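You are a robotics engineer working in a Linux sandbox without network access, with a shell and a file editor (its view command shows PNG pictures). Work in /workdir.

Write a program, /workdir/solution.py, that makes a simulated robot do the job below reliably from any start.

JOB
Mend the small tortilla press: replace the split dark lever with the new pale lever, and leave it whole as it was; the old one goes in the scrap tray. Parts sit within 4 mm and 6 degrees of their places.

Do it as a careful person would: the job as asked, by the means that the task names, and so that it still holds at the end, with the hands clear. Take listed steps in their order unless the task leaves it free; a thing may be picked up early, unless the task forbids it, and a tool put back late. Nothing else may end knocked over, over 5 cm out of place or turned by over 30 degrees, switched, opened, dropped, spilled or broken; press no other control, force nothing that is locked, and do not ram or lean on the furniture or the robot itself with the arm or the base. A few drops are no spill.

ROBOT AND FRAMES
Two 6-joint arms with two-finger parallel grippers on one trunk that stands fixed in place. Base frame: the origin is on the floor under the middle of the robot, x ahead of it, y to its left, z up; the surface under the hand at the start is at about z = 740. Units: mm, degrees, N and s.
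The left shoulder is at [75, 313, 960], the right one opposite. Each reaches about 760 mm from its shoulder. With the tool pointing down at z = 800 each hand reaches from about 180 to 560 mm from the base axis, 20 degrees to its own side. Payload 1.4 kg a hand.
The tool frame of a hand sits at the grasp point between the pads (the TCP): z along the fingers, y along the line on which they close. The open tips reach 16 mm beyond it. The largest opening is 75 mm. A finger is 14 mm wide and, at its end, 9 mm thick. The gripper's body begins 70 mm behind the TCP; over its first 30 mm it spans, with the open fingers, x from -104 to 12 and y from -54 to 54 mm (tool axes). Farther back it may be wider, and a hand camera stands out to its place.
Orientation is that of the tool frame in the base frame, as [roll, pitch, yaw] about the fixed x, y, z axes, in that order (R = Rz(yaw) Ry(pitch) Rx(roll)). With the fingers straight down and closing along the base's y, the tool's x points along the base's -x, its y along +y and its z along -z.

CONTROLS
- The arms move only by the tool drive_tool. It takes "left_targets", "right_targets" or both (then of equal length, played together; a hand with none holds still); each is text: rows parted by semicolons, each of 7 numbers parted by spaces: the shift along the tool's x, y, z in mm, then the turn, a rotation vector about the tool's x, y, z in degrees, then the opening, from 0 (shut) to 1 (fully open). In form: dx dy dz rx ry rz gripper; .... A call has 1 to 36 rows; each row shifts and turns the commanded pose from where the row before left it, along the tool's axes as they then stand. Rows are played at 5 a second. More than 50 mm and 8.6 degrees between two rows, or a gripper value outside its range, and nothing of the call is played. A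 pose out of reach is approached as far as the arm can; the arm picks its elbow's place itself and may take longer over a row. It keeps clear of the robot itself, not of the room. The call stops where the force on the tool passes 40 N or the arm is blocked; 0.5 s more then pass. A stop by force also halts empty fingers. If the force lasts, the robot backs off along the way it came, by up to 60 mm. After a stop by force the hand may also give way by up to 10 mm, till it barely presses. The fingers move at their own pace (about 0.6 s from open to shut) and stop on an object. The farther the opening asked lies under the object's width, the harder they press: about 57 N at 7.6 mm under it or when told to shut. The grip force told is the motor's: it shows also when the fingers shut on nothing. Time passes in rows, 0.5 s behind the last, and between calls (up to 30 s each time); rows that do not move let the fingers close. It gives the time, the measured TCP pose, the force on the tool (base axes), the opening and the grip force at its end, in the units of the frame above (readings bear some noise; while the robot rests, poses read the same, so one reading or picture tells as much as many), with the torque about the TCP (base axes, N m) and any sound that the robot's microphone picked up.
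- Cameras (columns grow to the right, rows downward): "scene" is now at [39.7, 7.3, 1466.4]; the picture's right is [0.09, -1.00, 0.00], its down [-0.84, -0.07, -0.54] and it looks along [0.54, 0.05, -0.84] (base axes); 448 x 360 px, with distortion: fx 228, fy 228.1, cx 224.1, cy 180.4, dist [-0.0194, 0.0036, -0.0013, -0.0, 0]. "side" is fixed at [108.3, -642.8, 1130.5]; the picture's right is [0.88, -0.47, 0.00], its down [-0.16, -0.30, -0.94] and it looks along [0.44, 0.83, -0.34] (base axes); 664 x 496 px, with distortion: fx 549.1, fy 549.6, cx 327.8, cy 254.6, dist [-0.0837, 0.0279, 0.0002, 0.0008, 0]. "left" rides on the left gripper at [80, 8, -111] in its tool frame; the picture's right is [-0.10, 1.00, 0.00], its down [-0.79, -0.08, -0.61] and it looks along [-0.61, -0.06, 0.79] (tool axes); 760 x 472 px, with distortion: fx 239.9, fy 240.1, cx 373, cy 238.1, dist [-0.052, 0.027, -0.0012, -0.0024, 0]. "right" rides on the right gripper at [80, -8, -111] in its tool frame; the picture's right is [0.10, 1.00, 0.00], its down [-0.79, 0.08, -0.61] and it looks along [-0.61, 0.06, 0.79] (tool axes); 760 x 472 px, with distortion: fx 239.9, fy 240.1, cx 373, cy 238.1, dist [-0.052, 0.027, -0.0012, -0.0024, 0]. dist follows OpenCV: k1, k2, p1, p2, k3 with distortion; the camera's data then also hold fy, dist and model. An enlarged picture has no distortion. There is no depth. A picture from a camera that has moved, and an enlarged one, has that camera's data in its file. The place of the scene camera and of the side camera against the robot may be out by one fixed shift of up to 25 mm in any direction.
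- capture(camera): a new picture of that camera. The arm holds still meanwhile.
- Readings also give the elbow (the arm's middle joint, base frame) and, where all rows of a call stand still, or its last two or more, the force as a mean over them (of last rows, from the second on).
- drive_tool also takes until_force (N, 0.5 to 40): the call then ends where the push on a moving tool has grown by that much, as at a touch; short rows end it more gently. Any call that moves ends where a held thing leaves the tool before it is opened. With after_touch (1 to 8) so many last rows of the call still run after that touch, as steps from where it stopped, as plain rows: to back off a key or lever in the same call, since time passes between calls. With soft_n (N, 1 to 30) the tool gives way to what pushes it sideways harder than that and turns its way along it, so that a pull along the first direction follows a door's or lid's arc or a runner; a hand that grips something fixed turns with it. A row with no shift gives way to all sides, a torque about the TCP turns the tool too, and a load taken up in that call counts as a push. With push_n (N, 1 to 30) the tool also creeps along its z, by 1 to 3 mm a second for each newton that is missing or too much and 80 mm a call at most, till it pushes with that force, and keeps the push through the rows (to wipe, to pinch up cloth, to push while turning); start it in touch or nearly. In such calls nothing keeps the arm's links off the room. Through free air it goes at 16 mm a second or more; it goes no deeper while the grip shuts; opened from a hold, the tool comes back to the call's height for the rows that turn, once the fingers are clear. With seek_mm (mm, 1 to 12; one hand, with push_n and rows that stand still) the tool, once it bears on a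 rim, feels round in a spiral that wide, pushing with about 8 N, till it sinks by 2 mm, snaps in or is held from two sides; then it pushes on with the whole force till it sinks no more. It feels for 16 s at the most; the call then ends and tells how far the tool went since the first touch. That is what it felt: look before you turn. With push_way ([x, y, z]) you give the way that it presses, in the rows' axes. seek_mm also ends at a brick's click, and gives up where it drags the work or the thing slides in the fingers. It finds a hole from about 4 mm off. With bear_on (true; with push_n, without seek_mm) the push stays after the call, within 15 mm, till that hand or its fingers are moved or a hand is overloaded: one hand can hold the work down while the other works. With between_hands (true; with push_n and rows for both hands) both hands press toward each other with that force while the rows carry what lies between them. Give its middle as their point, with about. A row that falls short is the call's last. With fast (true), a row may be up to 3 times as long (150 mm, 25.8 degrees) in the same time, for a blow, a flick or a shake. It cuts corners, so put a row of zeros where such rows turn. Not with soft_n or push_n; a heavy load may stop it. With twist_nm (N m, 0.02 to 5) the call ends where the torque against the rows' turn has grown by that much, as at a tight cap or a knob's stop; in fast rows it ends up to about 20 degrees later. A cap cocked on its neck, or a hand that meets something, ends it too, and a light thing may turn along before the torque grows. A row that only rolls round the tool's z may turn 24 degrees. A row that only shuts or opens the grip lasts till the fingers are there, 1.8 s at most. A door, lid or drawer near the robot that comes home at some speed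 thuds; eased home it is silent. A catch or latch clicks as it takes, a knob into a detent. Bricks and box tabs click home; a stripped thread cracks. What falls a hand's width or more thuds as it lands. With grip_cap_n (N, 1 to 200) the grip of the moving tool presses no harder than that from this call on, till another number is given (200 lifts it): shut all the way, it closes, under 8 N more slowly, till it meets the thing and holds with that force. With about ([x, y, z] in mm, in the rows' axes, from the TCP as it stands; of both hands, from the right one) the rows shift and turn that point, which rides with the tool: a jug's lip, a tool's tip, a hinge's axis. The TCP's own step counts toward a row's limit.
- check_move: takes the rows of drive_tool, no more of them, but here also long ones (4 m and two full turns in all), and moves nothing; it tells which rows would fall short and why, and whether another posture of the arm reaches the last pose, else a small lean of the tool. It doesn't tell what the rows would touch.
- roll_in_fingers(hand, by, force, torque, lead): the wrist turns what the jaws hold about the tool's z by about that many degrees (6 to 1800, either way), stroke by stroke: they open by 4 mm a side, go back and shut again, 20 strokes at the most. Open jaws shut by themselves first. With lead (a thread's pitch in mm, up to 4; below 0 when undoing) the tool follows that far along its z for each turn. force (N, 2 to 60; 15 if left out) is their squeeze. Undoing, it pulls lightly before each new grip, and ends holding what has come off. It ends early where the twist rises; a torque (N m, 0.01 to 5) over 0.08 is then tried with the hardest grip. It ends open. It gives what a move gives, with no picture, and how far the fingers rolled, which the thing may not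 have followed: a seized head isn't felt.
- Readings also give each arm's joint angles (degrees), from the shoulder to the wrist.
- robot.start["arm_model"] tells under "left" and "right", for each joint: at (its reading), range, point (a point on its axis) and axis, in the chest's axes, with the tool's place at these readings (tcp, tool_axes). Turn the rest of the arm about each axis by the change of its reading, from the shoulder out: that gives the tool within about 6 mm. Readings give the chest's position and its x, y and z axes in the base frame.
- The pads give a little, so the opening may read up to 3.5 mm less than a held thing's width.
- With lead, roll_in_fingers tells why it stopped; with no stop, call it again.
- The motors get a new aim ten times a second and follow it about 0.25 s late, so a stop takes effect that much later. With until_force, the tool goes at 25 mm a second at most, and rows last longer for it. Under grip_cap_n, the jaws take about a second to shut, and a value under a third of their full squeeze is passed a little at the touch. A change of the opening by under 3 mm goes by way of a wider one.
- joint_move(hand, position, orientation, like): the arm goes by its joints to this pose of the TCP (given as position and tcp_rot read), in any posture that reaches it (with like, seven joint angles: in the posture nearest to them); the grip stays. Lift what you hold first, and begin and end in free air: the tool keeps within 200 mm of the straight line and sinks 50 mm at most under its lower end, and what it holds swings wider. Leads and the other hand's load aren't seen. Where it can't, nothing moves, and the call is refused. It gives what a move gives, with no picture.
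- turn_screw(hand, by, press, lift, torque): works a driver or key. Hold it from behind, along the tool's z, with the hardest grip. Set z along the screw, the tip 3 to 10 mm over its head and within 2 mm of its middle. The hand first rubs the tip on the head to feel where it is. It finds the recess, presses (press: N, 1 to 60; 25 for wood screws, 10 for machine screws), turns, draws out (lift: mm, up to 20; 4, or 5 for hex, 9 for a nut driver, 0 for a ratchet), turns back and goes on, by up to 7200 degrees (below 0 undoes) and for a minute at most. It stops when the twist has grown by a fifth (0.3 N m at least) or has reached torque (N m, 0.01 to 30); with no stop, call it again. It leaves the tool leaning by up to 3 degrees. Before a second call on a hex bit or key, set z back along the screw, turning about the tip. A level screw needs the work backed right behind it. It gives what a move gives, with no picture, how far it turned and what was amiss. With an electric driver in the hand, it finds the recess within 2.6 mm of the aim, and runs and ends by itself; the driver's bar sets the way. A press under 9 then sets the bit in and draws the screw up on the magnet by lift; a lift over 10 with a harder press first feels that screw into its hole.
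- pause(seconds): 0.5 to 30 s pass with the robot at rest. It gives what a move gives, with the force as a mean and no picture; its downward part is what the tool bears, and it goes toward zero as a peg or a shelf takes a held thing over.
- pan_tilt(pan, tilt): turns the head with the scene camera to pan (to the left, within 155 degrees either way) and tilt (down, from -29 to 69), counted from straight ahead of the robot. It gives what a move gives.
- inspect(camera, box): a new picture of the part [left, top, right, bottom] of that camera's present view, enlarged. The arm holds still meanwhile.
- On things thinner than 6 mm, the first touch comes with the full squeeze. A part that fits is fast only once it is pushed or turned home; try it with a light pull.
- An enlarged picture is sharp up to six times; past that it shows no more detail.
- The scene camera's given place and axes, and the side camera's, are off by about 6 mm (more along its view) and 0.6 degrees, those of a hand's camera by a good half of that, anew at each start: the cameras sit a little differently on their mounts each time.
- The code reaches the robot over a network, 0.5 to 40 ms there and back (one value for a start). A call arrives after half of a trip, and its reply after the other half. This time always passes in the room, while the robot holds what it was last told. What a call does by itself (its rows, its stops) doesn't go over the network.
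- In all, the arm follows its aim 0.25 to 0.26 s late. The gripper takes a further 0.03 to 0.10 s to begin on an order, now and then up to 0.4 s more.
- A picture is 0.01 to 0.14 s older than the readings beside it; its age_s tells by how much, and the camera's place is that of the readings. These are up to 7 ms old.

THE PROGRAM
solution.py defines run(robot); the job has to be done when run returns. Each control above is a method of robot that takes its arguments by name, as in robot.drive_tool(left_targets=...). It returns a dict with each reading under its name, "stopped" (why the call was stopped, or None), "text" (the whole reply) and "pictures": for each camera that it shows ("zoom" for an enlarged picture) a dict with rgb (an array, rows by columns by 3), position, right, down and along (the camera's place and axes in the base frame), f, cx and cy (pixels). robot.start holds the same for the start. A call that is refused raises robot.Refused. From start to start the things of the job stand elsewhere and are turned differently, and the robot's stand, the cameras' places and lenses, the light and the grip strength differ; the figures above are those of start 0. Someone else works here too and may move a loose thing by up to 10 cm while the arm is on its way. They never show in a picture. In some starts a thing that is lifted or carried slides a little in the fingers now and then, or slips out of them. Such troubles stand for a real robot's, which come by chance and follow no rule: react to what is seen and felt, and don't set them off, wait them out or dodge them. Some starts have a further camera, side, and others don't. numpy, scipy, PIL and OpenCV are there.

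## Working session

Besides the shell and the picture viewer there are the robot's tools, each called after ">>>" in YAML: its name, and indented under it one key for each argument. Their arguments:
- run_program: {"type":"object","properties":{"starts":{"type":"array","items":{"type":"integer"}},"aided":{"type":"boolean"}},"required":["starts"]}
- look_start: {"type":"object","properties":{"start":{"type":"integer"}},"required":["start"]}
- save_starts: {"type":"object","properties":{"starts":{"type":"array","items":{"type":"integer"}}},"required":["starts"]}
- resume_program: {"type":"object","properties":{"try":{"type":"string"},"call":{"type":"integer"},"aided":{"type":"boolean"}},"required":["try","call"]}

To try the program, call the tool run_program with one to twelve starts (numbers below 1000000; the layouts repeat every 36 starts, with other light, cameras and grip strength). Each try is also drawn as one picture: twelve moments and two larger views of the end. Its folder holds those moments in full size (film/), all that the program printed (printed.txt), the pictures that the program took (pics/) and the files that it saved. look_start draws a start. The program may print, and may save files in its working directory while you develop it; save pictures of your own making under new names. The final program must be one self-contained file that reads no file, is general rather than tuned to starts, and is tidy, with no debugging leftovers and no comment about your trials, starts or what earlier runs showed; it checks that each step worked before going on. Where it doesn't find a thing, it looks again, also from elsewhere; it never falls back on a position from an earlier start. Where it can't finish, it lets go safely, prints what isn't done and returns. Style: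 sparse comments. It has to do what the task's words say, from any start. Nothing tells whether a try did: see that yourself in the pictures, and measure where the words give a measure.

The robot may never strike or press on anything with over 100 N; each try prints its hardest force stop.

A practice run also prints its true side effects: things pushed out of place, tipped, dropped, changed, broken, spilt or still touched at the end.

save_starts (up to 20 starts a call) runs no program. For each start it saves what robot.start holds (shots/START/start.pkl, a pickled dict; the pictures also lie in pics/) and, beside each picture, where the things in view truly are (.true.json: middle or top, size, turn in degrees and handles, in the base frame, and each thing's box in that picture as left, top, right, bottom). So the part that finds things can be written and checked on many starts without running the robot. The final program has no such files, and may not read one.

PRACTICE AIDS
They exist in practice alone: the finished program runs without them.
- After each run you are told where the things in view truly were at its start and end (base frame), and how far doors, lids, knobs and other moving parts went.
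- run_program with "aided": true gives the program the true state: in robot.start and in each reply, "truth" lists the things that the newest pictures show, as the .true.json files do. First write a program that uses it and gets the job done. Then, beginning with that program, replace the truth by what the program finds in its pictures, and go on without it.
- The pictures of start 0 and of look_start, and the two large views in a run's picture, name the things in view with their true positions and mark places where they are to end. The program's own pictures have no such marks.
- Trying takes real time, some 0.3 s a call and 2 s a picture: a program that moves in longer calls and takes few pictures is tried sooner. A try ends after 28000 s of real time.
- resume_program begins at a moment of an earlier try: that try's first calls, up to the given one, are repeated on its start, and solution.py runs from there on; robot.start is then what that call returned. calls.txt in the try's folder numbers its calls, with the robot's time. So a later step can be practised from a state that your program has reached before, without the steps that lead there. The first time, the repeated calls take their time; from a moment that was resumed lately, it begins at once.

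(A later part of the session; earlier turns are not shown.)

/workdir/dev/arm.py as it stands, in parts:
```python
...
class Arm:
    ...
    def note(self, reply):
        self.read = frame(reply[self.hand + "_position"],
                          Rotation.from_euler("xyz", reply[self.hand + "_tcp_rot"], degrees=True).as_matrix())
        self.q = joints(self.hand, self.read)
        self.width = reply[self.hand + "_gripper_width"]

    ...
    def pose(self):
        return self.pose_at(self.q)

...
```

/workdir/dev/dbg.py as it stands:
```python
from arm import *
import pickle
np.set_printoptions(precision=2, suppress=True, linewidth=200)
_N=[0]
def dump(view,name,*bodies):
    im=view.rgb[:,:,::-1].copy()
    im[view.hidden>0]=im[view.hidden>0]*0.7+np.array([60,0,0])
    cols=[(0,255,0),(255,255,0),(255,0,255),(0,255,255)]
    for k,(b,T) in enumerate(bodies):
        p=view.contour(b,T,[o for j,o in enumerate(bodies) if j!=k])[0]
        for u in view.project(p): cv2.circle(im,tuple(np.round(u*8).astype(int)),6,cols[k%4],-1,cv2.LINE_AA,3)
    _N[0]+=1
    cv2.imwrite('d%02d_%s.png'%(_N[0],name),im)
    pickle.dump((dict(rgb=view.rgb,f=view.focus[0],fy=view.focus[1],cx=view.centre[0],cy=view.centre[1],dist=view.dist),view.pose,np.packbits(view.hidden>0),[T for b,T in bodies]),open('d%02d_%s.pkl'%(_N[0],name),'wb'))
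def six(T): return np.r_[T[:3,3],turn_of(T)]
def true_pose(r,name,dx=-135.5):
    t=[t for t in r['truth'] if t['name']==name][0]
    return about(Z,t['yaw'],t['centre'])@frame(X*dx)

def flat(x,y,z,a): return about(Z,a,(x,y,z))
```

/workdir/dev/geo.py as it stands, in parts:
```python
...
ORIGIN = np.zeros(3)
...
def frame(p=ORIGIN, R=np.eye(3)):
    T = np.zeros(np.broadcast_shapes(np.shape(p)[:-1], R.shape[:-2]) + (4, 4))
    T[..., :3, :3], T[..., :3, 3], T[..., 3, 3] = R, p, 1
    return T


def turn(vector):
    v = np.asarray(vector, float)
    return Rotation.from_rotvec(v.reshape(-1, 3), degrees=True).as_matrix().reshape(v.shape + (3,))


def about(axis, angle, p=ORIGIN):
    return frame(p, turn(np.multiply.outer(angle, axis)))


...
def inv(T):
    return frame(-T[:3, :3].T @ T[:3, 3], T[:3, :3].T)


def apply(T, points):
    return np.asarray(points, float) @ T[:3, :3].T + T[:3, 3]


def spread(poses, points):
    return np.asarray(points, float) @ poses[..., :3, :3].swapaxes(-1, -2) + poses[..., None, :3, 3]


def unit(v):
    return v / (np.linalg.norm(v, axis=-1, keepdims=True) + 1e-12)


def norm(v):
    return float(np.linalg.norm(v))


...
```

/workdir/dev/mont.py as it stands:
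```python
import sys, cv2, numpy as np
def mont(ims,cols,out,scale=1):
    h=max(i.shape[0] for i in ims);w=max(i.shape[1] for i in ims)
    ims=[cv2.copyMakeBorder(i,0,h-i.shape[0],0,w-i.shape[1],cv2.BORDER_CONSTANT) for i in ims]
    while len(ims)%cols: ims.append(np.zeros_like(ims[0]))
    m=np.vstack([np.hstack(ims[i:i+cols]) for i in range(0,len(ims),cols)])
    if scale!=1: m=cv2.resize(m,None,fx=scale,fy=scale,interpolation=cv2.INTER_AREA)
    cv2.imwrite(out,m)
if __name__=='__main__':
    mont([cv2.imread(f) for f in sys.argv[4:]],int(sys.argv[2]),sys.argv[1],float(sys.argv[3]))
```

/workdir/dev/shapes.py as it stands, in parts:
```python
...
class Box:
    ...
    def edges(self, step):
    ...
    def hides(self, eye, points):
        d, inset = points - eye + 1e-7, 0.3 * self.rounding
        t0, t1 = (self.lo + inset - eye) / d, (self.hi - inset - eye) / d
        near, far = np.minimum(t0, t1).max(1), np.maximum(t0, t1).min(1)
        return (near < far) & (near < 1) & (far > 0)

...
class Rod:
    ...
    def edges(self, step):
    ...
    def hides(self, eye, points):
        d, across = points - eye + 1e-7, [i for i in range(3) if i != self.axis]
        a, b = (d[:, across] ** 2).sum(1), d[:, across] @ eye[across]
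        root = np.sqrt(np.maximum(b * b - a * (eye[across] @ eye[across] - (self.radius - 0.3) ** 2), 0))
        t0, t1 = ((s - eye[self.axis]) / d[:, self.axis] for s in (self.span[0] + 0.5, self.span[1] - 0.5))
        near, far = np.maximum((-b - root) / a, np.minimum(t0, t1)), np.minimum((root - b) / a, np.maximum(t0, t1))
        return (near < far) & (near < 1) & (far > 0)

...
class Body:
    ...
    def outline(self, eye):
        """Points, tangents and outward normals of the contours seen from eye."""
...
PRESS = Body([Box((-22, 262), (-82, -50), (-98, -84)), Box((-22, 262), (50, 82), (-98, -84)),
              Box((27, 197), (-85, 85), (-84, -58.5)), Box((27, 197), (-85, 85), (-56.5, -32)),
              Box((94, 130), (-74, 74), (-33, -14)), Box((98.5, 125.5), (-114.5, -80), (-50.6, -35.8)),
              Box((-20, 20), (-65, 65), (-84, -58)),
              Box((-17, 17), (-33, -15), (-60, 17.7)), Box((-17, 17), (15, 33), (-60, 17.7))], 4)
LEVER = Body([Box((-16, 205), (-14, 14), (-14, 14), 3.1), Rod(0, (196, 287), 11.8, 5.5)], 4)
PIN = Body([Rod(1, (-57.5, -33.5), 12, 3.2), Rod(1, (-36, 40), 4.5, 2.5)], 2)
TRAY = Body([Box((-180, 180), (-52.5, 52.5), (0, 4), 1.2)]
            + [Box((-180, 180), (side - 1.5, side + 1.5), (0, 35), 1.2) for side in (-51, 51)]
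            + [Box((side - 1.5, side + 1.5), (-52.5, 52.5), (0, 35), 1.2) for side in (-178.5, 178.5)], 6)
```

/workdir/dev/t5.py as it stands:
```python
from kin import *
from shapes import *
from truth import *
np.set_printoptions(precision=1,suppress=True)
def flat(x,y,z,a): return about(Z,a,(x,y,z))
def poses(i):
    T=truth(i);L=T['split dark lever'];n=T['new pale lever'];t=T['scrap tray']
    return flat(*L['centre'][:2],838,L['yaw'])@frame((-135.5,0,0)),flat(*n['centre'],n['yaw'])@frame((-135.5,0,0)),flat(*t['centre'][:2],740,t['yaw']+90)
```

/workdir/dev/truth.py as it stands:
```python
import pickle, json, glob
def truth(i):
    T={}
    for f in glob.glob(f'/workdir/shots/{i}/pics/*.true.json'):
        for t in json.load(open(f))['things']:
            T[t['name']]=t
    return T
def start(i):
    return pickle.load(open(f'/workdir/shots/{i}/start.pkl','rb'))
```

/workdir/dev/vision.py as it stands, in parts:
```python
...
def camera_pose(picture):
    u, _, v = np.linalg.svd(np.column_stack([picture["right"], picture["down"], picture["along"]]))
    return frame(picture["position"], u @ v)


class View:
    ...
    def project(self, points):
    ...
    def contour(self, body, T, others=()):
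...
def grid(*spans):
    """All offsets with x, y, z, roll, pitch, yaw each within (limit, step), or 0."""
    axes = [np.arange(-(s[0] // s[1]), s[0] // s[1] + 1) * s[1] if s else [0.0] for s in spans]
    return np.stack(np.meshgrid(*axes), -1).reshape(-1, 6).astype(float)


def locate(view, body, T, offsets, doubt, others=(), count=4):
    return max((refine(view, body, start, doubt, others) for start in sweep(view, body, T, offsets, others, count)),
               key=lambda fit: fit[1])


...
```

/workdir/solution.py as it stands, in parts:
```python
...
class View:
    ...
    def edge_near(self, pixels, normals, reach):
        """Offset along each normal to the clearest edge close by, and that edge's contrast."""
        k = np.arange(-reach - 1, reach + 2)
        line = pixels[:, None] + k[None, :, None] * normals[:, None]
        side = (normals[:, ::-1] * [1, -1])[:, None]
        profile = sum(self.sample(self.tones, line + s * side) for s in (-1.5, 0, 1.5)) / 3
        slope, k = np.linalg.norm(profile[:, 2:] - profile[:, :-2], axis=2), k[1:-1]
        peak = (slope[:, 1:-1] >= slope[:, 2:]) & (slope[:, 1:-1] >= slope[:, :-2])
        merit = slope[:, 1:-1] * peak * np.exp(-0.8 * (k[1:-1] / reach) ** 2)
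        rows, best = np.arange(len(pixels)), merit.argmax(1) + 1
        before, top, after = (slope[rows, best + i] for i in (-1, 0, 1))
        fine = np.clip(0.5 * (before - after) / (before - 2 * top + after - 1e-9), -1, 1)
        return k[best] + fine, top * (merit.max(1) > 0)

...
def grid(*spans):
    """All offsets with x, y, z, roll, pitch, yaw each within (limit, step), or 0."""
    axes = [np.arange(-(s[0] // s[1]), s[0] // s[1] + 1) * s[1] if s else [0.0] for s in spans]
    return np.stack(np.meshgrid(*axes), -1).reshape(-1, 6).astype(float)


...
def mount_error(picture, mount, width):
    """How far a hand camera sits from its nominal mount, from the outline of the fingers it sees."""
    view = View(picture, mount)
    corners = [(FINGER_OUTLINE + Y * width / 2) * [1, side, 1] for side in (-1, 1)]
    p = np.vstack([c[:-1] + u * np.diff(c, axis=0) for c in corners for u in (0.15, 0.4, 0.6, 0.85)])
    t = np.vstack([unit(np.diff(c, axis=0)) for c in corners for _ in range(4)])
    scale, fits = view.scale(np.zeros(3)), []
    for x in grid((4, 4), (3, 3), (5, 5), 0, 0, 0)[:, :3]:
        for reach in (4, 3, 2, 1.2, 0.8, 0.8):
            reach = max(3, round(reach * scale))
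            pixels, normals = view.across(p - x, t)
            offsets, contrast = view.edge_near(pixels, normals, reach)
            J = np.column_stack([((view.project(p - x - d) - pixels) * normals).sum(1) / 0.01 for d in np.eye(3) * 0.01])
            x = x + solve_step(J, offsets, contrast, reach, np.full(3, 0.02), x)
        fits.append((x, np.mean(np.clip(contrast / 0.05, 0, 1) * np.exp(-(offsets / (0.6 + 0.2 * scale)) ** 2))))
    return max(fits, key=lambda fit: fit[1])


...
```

View /tmp/m.png

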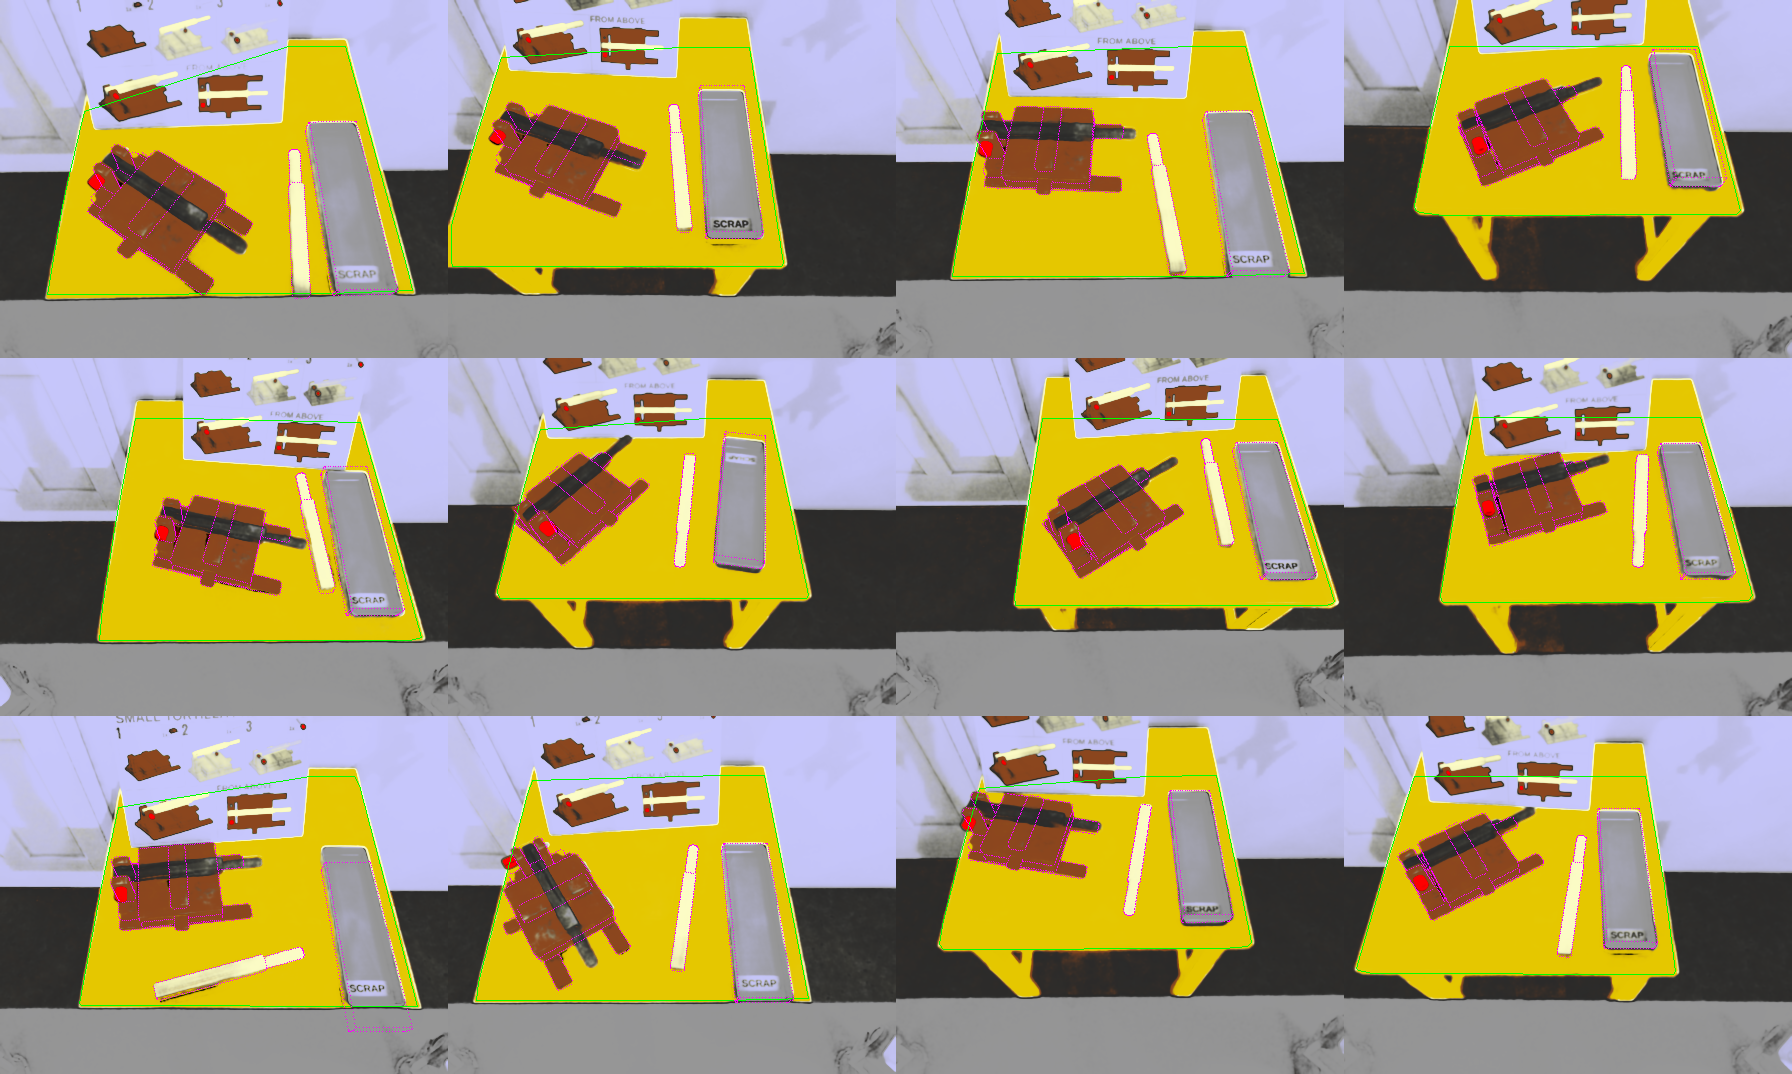

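```bash
cd /workdir/dev; cat > t12.py <<'E'
from dbg import *
from t5 import poses
from truth import *
from mont import mont
ims=[]
for i,cam in ((11,'right'),(14,'right'),(0,'side'),(34,'right')):
    s=start(i);p=s['pictures'][cam];v=View(p,camera_pose(p));P,N,Tr=poses(i)
    B=Body([Box((-180,180),(-52.5,52.5),(0,35),1.5)],6)
    T,q=locate(v,B,Tr,grid((30,3),(30,3),0,0,0,(6,2)),[20,20,20,4,4,4],(),6)
    print(q,six(inv(Tr)@T))
    im=cv2.resize(p['rgb'][:,:,::-1],None,fx=2,fy=2,interpolation=cv2.INTER_CUBIC)
    u=v.project(v.contour(TRAY,T)[0])*2+.5
    for a in u: cv2.circle(im,tuple(np.round(a).astype(int)),1,(255,0,255),-1)
    c=np.clip(u.mean(0).astype(int),[380,300],np.array(im.shape[1::-1])-[380,300])
    ims.append(im[c[1]-300:c[1]+300,c[0]-380:c[0]+380])
mont(ims,2,'/tmp/m.png')
E
python3 t12.py
```

```text
0.49769711796080157 [-21.8 -13.4  -6.    0.1   0.6  -2. ]
0.7812687575817275 [-9.2  4.4 -5.   0.1  0.5 -0.2]
0.8748686058656494 [  1.9 -12.6  -5.7  -1.7  -0.1  -0.2]
0.7146815410391489 [-20.5  17.5  -3.1  -0.1  -1.5  -0.5]
```

View /tmp/m.png

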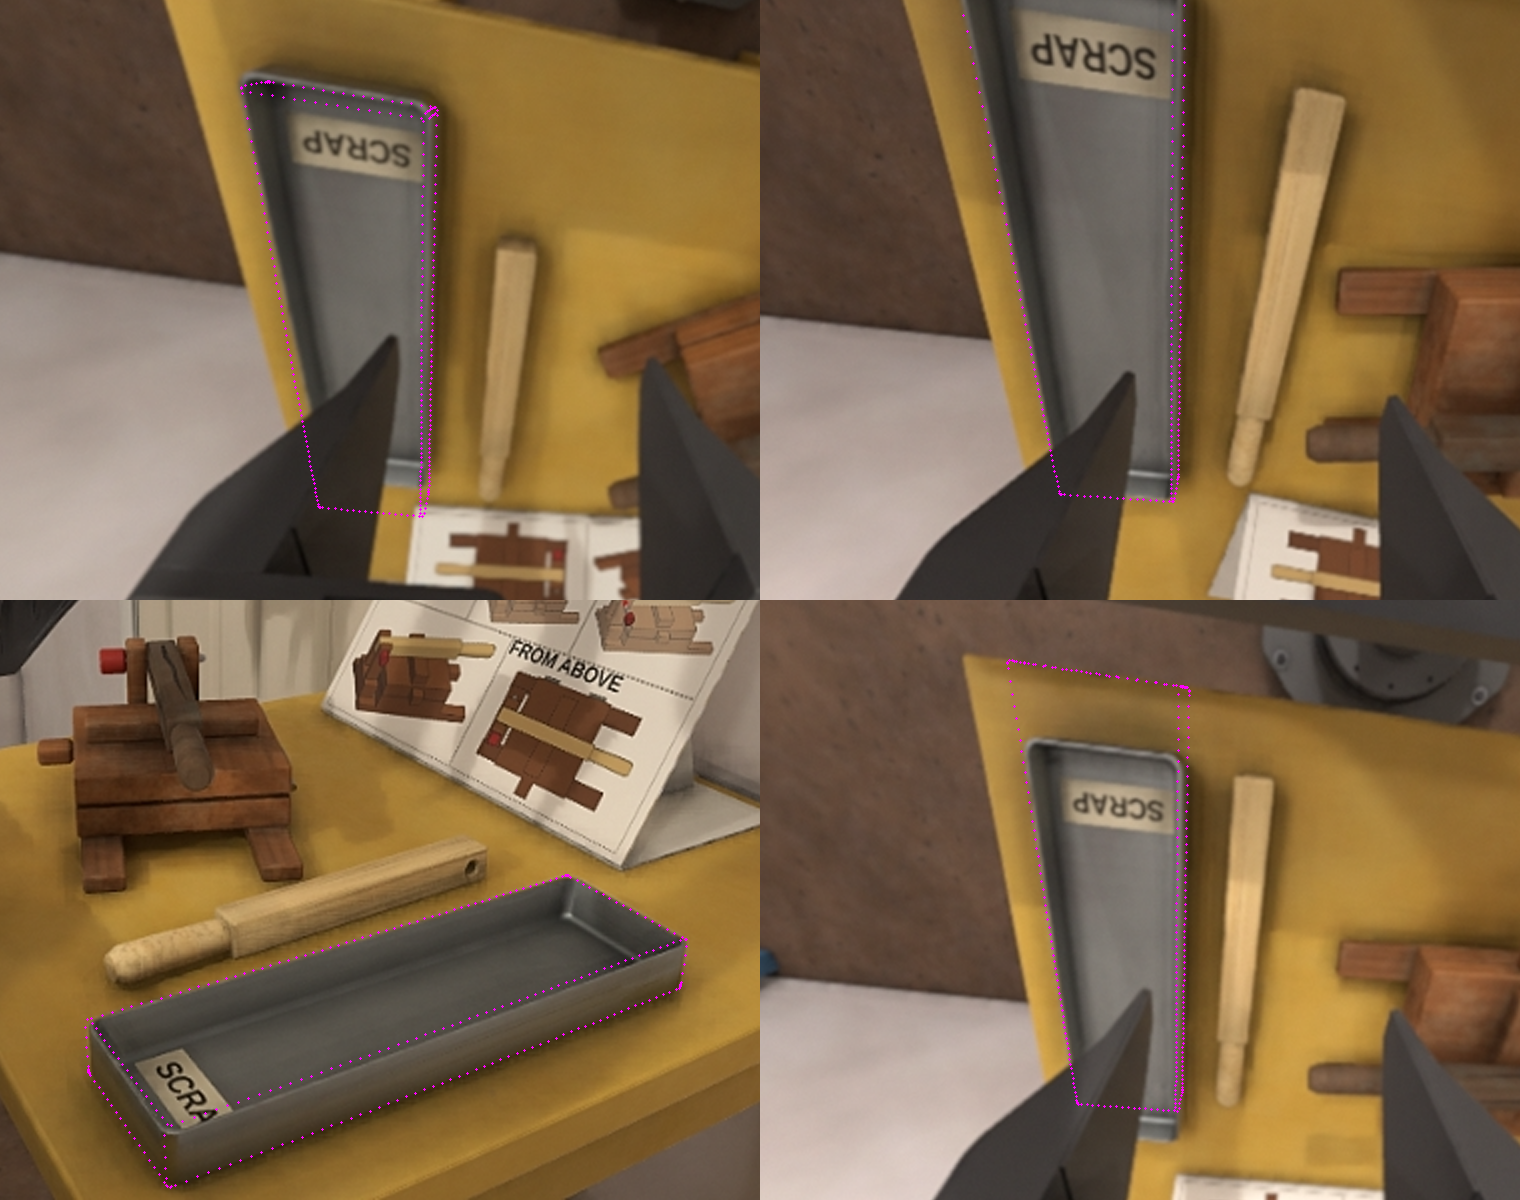

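```bash
cd /workdir/dev; cat >> shapes.py <<'E'
TABLE = 740.0
BODIES = {"press": PRESS, "old": LEVER, "new": LEVER, "pin": PIN, "tray": TRAY,
          "leaflet": Body([Box((0, 150), (-210, 210), (-30, 297))], 100),
          "robot": Body([Box((-200, 157), (-600, 600), (0, 858))], 300)}
E
cat > vision.py <<'E'
from shapes import *


# ---------------------------------------------------------------- pictures

FINGER_OUTLINE = np.array([[-29.7, 0, -18], [-18.5, 0, 0], [-10.3, 0, 10], [-4.4, 0, 16], [8.2, 0, 16],
                           [5, 3.8, 15], [6, 4.9, 4], [7, 6, -8], [7, 10.3, -20], [7, 14.8, -30]])
FINGER_HULL = np.vstack([FINGER_OUTLINE, [[-60, 0, -50], [8, 22, -45], [8, 23, -68], [8, 0, -68]]])
PALM_HULL = np.array([[x, y, z] for x, z in ((-30, -50), (8, -70), (5, -110), (-15, -170)) for y in (-50, 50)])

# Colours as log(red / green), log(green / blue) and log(green), each less the table's.
COLOURS = {"table": (0, -0.04, -0.25), "new": (-0.07, -0.41, 0.1), "old": (-0.02, -0.52, -0.65),
           "press": (0.15, -0.35, -0.6), "tray": (-0.23, -0.74, -0.4), "pin": (0.8, -0.58, -0.85),
           "leaflet": (-0.2, -0.7, 0.45)}
COLOUR_SPREAD = np.array([0.07, 0.1, 0.35], np.float32)


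def camera_pose(picture):
    u, _, v = np.linalg.svd(np.column_stack([picture["right"], picture["down"], picture["along"]]))
    return frame(picture["position"], u @ v)


def colour_of(rgb, dark=3):
    red, green, blue = cv2.split(np.log(cv2.GaussianBlur(rgb.astype(np.float32), (0, 0), 0.8) + dark))
    return np.dstack([red - green, green - blue, green])


def table_colour(picture):
    colour = colour_of(picture["rgb"])
    yellow = colour[..., 1] - np.abs(colour[..., 0] - 0.28)
    return np.median(colour[yellow >= 0.75 * np.percentile(yellow, 98)], axis=0)


class Lens:
    def __init__(self, picture, pose):
        self.pose, self.dist = pose, picture.get("dist")
        self.focus = np.array([picture["f"], picture.get("fy", picture["f"])])
        self.centre = np.array([picture["cx"], picture["cy"]])
        self.size = np.array(picture["rgb"].shape[1::-1])

    def project(self, points):
        local = apply(inv(self.pose), points)
        q = np.clip(local[..., :2] / np.maximum(local[..., 2:], 1), -4, 4)
        if self.dist is not None:
            k1, k2, p1, p2, _ = self.dist
            x, y = q[..., 0], q[..., 1]
            r2 = np.minimum(x * x + y * y, 4)
            k = 1 + k1 * r2 + k2 * r2 * r2
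            q = np.stack([x * k + 2 * p1 * x * y + p2 * (r2 + 2 * x * x),
                          y * k + 2 * p2 * x * y + p1 * (r2 + 2 * y * y)], -1)
        return q * self.focus + self.centre

    def scale(self, point):
        return self.focus[0] / max(apply(inv(self.pose), point)[2], 30)

    def box(self, points, margin):
        """The part of the picture to enlarge so that it shows the points."""
        pixels = np.clip(self.project(points), 0, self.size)
        pad = margin * self.scale(np.mean(points, 0))
        lo, hi = pixels.min(0) - pad, pixels.max(0) + pad
        half = self.size / 2 * np.clip(((hi - lo) / self.size).max(), 1 / 6, 0.95)
        middle = np.clip((lo + hi) / 2, half, self.size - half)
        return [int(round(v)) for v in (*(middle - half), *(middle + half))]


class View(Lens):
    def __init__(self, picture, pose, table):
        super().__init__(picture, pose)
        self.rgb = picture["rgb"]
        self.tones = colour_of(self.rgb, 12) * np.float32([1, 0.7, 0.35])
        colour = colour_of(self.rgb) - table
        odds = {name: (1 + (((colour - np.float32(c)) / COLOUR_SPREAD) ** 2).sum(2) / 6) ** -5
                for name, c in COLOURS.items()}
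        total = sum(odds.values()) + 1e-4
        self.odds = {name: np.float32(o / total) for name, o in odds.items()}
        self.hidden = np.zeros(self.rgb.shape[:2], np.uint8)

    def sample(self, image, pixels):
        at = pixels.reshape(len(pixels), -1, 2).astype(np.float32)
        got = [cv2.remap(image, at[i:i + 30000], None, cv2.INTER_LINEAR, borderMode=cv2.BORDER_REPLICATE)
               for i in range(0, len(at), 30000)]
        return np.concatenate(got).reshape(pixels.shape[:-1] + image.shape[2:])

    def shows(self, pixels):
        return ((pixels > 3) & (pixels < self.size - 4)).all(-1) & (self.sample(self.hidden, pixels) == 0)

    def odds_at(self, name, points):
        pixels = self.project(points)
        return self.sample(self.odds[name], pixels) * self.shows(pixels)

    def hide(self, points, margin=1):
        corners = cv2.convexHull(self.project(points).astype(np.int32))
        cv2.fillConvexPoly(self.hidden, corners, 255)
        cv2.polylines(self.hidden, [corners], True, 255, margin)

    def hide_gripper(self, tool, width):
        for hull in [(FINGER_HULL + Y * width / 2) * [1, side, 1] for side in (-1, 1)] + [PALM_HULL]:
            self.hide(apply(tool, hull), int(self.focus[0] * 0.025) + 1)

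    def across(self, points, tangents, outward=None):
        pixels = self.project(points)
        normals = unit(self.project(points + 0.3 * tangents) - pixels)[:, ::-1] * [1, -1]
        if outward is not None:
            normals *= np.sign(((self.project(points + 0.3 * outward) - pixels) * normals).sum(1, keepdims=True))
        return pixels, normals

    def edge_near(self, pixels, normals, reach, name=None):
        """Offset along each normal to the clearest edge close by, and that edge's contrast."""
        k = np.arange(-reach - 1, reach + 2)
        line = pixels[:, None] + k[None, :, None] * normals[:, None]
        side = (normals[:, ::-1] * [1, -1])[:, None]
        profile = sum(self.sample(self.tones, line + s * side) for s in (-1.5, 0, 1.5)) / 3
        slope, k = np.linalg.norm(profile[:, 2:] - profile[:, :-2], axis=2), k[1:-1]
        peak = (slope[:, 1:-1] >= slope[:, 2:]) & (slope[:, 1:-1] >= slope[:, :-2])
        merit = slope[:, 1:-1] * peak * np.exp(-0.8 * (k[1:-1] / reach) ** 2)
        if name:
            inner, outer = (self.sample(self.odds[name], line[:, 2:-2] + s * normals[:, None]) for s in (-3, 3))
            merit *= (0.15 + inner) * (1.3 - outer)
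        rows, best = np.arange(len(pixels)), merit.argmax(1) + 1
        before, top, after = (slope[rows, best + i] for i in (-1, 0, 1))
        fine = np.clip(0.5 * (before - after) / (before - 2 * top + after - 1e-9), -1, 1)
        return k[best] + fine, top * (merit.max(1) > 0)

    def contour(self, name, T, others):
        eye = self.pose[:3, 3]
        p, t, n = BODIES[name].outline(apply(inv(T), eye))
        p, t, n = apply(T, p), t @ T[:3, :3].T, n @ T[:3, :3].T
        keep = self.shows(self.project(p)) if len(p) else np.zeros(0, bool)
        for other, at in others.items():
            if other != name:
                keep &= ~BODIES[other].hides(apply(inv(at), eye), apply(inv(at), p + 0.5 * n))
        return p[keep], t[keep], n[keep]


def nudge(T, centre, x):
    return T @ frame(centre + x[..., :3], turn(x[..., 3:])) @ frame(-centre)


def solve_step(J, offsets, contrast, reach, prior, so_far):
    step = np.zeros(J.shape[1])
    for _ in range(5):
        weight = np.clip(contrast / 0.08, 0, 1) / (1 + ((offsets - J @ step) / (0.3 * reach)) ** 2) ** 2
        step = np.linalg.solve(J.T @ (J * weight[:, None]) + np.diag(prior + 0.02 * reach),
                               J.T @ (weight * offsets) - prior * so_far)
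    return step


def fair_weights(T, tangents):
    """Lets a long body's few cross edges count nearly as much as its sides."""
    lengthwise = np.abs(tangents @ T[:3, 0]) > 0.9
    return np.where(lengthwise, 0.6 / max(lengthwise.sum(), 4), 0.4 / max((~lengthwise).sum(), 4))


def refine(view, name, T, doubt, others, reaches=(6, 4, 2.5, 1.5, 1, 1), centre=None):
    """Fits a thing's contours to the picture's edges. doubt: mm and degrees along its own axes.

    Gives the pose and the share of its contour that lies on edges."""
    centre = BODIES[name].middle if centre is None else centre
    prior, x, share = 12 / np.maximum(doubt, 1e-3) ** 2, np.zeros(6), 0.0
    for reach in reaches:
        now = nudge(T, centre, x)
        p, t, n = view.contour(name, now, others)
        if len(p) < 12:
            return T, 0.0
        scale = view.scale(p.mean(0))
        reach = int(np.clip(round(reach * scale), 3, 40))
        pixels, normals = view.across(p, t, n)
        offsets, contrast = view.edge_near(pixels, normals, reach, name)
        moved = view.project(spread(nudge(T, centre, x + 0.01 * np.eye(6)), apply(inv(now), p)))
        J = ((moved - pixels) * normals).sum(2).T / 0.01
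        step = solve_step(J, offsets, contrast, reach, prior, x)
        x += step
        on_edge = np.clip(contrast / 0.05, 0, 1) * np.exp(-((offsets - J @ step) / (1 + 0.3 * scale)) ** 2)
        share = on_edge @ fair_weights(now, t)
    return nudge(T, centre, x), float(share)


def best_apart(score, points, apart, count):
    found = []
    for _ in range(count):
        found.append(score.argmax())
        score = np.where(np.linalg.norm(points - points[found[-1]], axis=2).mean(1) < apart, -9, score)
    return found


def sweep(view, name, T, poses, others, count):
    """The few among poses near T whose contours best follow the picture's edges and colours."""
    p, t, n = view.contour(name, T, others)
    if len(p) < 12:
        return [T]
    p, t, n = (a[::1 + len(p) // 160] for a in (p, t, n))
    _, normals = view.across(p, t, n)
    blur = max(1.0, 1.2 * view.scale(p.mean(0)))
    soft = cv2.GaussianBlur(np.dstack([view.tones, view.odds[name]]), (0, 0), blur)
    moved = spread(poses, apply(inv(T), p))
    pixels = view.project(moved)
    step = view.sample(soft, pixels - 1.5 * blur * normals) - view.sample(soft, pixels + 1.5 * blur * normals)
    fit = np.minimum(np.linalg.norm(step[..., :3], axis=2) / 0.15, 1) + 1.5 * step[..., 3]
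    return poses[best_apart((fit * view.shows(pixels)) @ fair_weights(T, t), moved, 6, count)]


def grid(*spans):
    """All offsets with x, y, z, roll, pitch, yaw each within (limit, step), or 0."""
    axes = [np.arange(-(s[0] // s[1]), s[0] // s[1] + 1) * s[1] if s else [0.0] for s in spans]
    return np.stack(np.meshgrid(*axes), -1).reshape(-1, 6).astype(float)


def colour_match(view, name, poses):
    """How well the thing, at each pose, covers its colour and stands out from what is around it."""
    means = []
    for points in (BODIES[name].inside, BODIES[name].around):
        pixels = view.project(spread(poses, points))
        seen = view.shows(pixels)
        means.append((view.sample(view.odds[name], pixels) * seen).sum(1) / np.maximum(seen.sum(1), 0.4 * len(points)))
    return means[0] - 0.7 * means[1]


def locate(view, name, T, offsets, doubt, others, count=3, centre=None):
    centre = BODIES[name].middle if centre is None else centre
    starts = sweep(view, name, T, nudge(T, centre, offsets), others, count)
    fits = [refine(view, name, start, doubt, others, centre=centre) for start in starts]
    match = colour_match(view, name, np.array([fit[0] for fit in fits]))
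    return fits[np.argmax([fit[1] for fit in fits] + match)]


def search(view, name, spots, count):
    """Likely poses of a thing that lies level with its middle on one of the spots."""
    body, likely = BODIES[name], view.odds_at(name, spots)
    spots = spots[np.argsort(-likely)[:int(np.clip((likely > 0.4).sum(), 1, 900))]]
    poses = (about(Z, np.arange(0, 360, 6.0), spots[:, None]) @ frame(-body.middle)).reshape(-1, 4, 4)
    score = np.concatenate([colour_match(view, name, part) for part in np.array_split(poses, 10)])
    return poses[best_apart(score, spread(poses, body.corners), 25, count)]


def mount_error(view, width):
    """How far a hand camera sits from its nominal mount, from the outline of the fingers it sees."""
    corners = [(FINGER_OUTLINE + Y * width / 2) * [1, side, 1] for side in (-1, 1)]
    p = np.vstack([c[:-1] + u * np.diff(c, axis=0) for c in corners for u in (0.15, 0.4, 0.6, 0.85)])
    t = np.vstack([unit(np.diff(c, axis=0)) for c in corners for _ in range(4)])
    scale, fits = view.scale(ORIGIN), []
    for x in grid((8, 4), (6, 3), (5, 5), 0, 0, 0)[:, :3]:
        for reach in (4, 3, 2, 1.2, 0.8, 0.8):
            reach = max(3, round(reach * scale))
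            pixels, normals = view.across(p - x, t)
            offsets, contrast = view.edge_near(pixels, normals, reach)
            J = ((view.project(p - x - 0.01 * np.eye(3)[:, None]) - pixels) * normals).sum(2).T / 0.01
            x = x + solve_step(J, offsets, contrast, reach, np.full(3, 0.02), x)
        fits.append((x, np.mean(np.clip(contrast / 0.05, 0, 1) * np.exp(-(offsets / (0.6 + 0.2 * scale)) ** 2))))
    return max(fits, key=lambda fit: fit[1])
E
cat > t13.py <<'E'
from dbg import *
from mont import mont
import time
ims=[];out=[]
for i in (7,8,11,13,19,20,24,30):
    l=pickle.load(open(f'../runs/010_start{i}/log.pkl','rb'));P=l['P']
    rng=np.random.default_rng(i)
    for h in ('left','right'):
        vs=[v for v in l['views'] if v[0]==h]
        pic,read,w=l['fing'+h];m=vs[0][4];tc=table_colour(vs[0][1])
        x,q=mount_error(View(pic,m,tc),w);m=frame(x)@m
        o=f'{i} {h[0]} {x.round(1)} {q:.2f} {tc.round(2)}'
        for _,pic,read,w,_ in vs:
            v=View(pic,read@m,tc);v.hide_gripper(read,w);t0=time.time()
            oth=lambda T:{'old':T,'pin':T}
            T=frame(np.r_[rng.uniform(-22,22,2),0])@P
            T,q=locate(v,'press',T,grid((60,4),(60,4),0,0,0,(9,3)),[20,20,20,5,5,5],oth(T),6)
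            T,q=locate(v,'press',T,grid((8,2),(8,2),0,0,0,0),[20,20,20,5,5,5],oth(T),3)
            true=P@inv(T)@read
            o+=' | %.2f %.2f'%(q,colour_match(v,'press',T[None])[0])
            out.append((i,h,q,read,true))
            if q<0.6:
                im=sum(v.odds[k][...,None]*np.array(c) for k,c in COL.items()).astype(np.uint8)//2+v.rgb[:,:,::-1]//2
                for u in v.project(v.contour('press',T,oth(T))[0]): cv2.circle(im,tuple(np.round(u).astype(int)),2,(0,255,0),-1)
                ims.append(im)
        print(o,round(time.time()-t0,1))
pickle.dump(out,open('/tmp/err2.pkl','wb'))
if ims: mont(ims[:12],4,'/tmp/m.png',0.5)
E
cat >> dbg.py <<'E'
COL={'table':(0,200,230),'new':(200,255,255),'old':(40,40,40),'press':(30,70,140),'tray':(150,150,150),'pin':(0,0,255),'leaflet':(255,200,200)}
E
python3 t13.py
```

```text
7 l [ 2.2  3.5 -2.6] 0.75 [0.27 0.83 4.92] | 0.71 0.60 | 0.72 0.75 | 0.70 0.62 | 0.81 0.71 | 0.74 0.60 1.1
7 r [-3.6  0.4  8.9] 0.75 [0.24 0.75 4.83] | 0.88 0.50 | 0.72 0.65 | 0.84 0.56 | 0.83 0.73 | 0.72 0.64 1.2
8 l [ 1.2 -2.7  2.7] 0.83 [0.24 0.76 4.97] | 0.81 0.71 | 0.71 0.69 | 0.84 0.60 | 0.68 0.70 | 0.74 0.65 1.0
8 r [ 0.2 -1.  -1.1] 0.78 [0.25 0.81 5.01] | 0.82 0.73 | 0.86 0.73 | 0.68 0.73 | 0.88 0.69 1.0
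11 l [-1.9 -2.6  0.5] 0.80 [0.28 0.81 4.95] | 0.83 0.86 | 0.46 0.75 | 0.79 0.49 | 0.54 0.58 | 0.72 0.66 0.8
11 r [1.9 2.6 4.4] 0.80 [0.28 0.82 4.77] | 0.81 0.60 | 0.79 0.59 | 0.53 0.65 | 0.49 0.42 | 0.79 0.83 0.9
13 l [-2.5  0.2  1.1] 0.75 [0.25 0.77 4.94] | 0.75 0.55 | 0.80 0.72 | 0.80 0.56 | 0.66 0.68 | 0.81 0.69 0.8
13 r [-7.4 -1.6  4.6] 0.60 [0.25 0.79 4.99] | 0.85 0.65 | 0.81 0.62 | 0.86 0.68 | 0.81 0.62 | 0.83 0.59 1.0
19 l [-0.1 -0.3 -3.2] 0.81 [0.3  0.84 4.75] | 0.81 0.48 | 0.79 0.65 | 0.85 0.44 | 0.79 0.70 | 0.68 0.52 1.1
19 r [ 2.7  2.3 -3.8] 0.78 [0.26 0.8  4.79] | 0.82 0.56 | 0.86 0.80 | 0.86 0.50 | 0.61 0.68 | 0.80 0.77 0.8
20 l [-2.5  0.3 -0.2] 0.76 [0.28 0.81 4.65] | 0.80 0.48 | 0.79 0.48 | 0.85 0.77 | 0.53 0.69 | 0.87 0.51 0.9
20 r [ 0.2 -6.9  1.8] 0.81 [0.18 0.75 4.64] | 0.73 0.57 | 0.79 0.49 | 0.84 0.62 | 0.76 0.60 | 0.79 0.55 0.8
24 l [ 2.1  0.3 -2. ] 0.81 [0.23 0.74 5.06] | 0.78 0.60 | 0.83 0.59 | 0.73 0.55 | 0.88 0.60 | 0.77 0.87 0.8
24 r [-1.7 -3.   2.5] 0.77 [0.23 0.77 5.12] | 0.73 0.61 | 0.85 0.79 | 0.81 0.86 | 0.85 0.74 0.7
30 l [ 1.7 -5.7 -4.7] 0.72 [0.23 0.78 4.96] | 0.74 0.62 | 0.79 0.75 | 0.87 0.56 | 0.68 0.75 | 0.71 0.64 0.8
30 r [ 1.9 -0.4  4. ] 0.77 [0.21 0.76 4.96] | 0.81 0.78 | 0.72 0.65 | 0.78 0.74 | 0.61 0.55 0.8
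```

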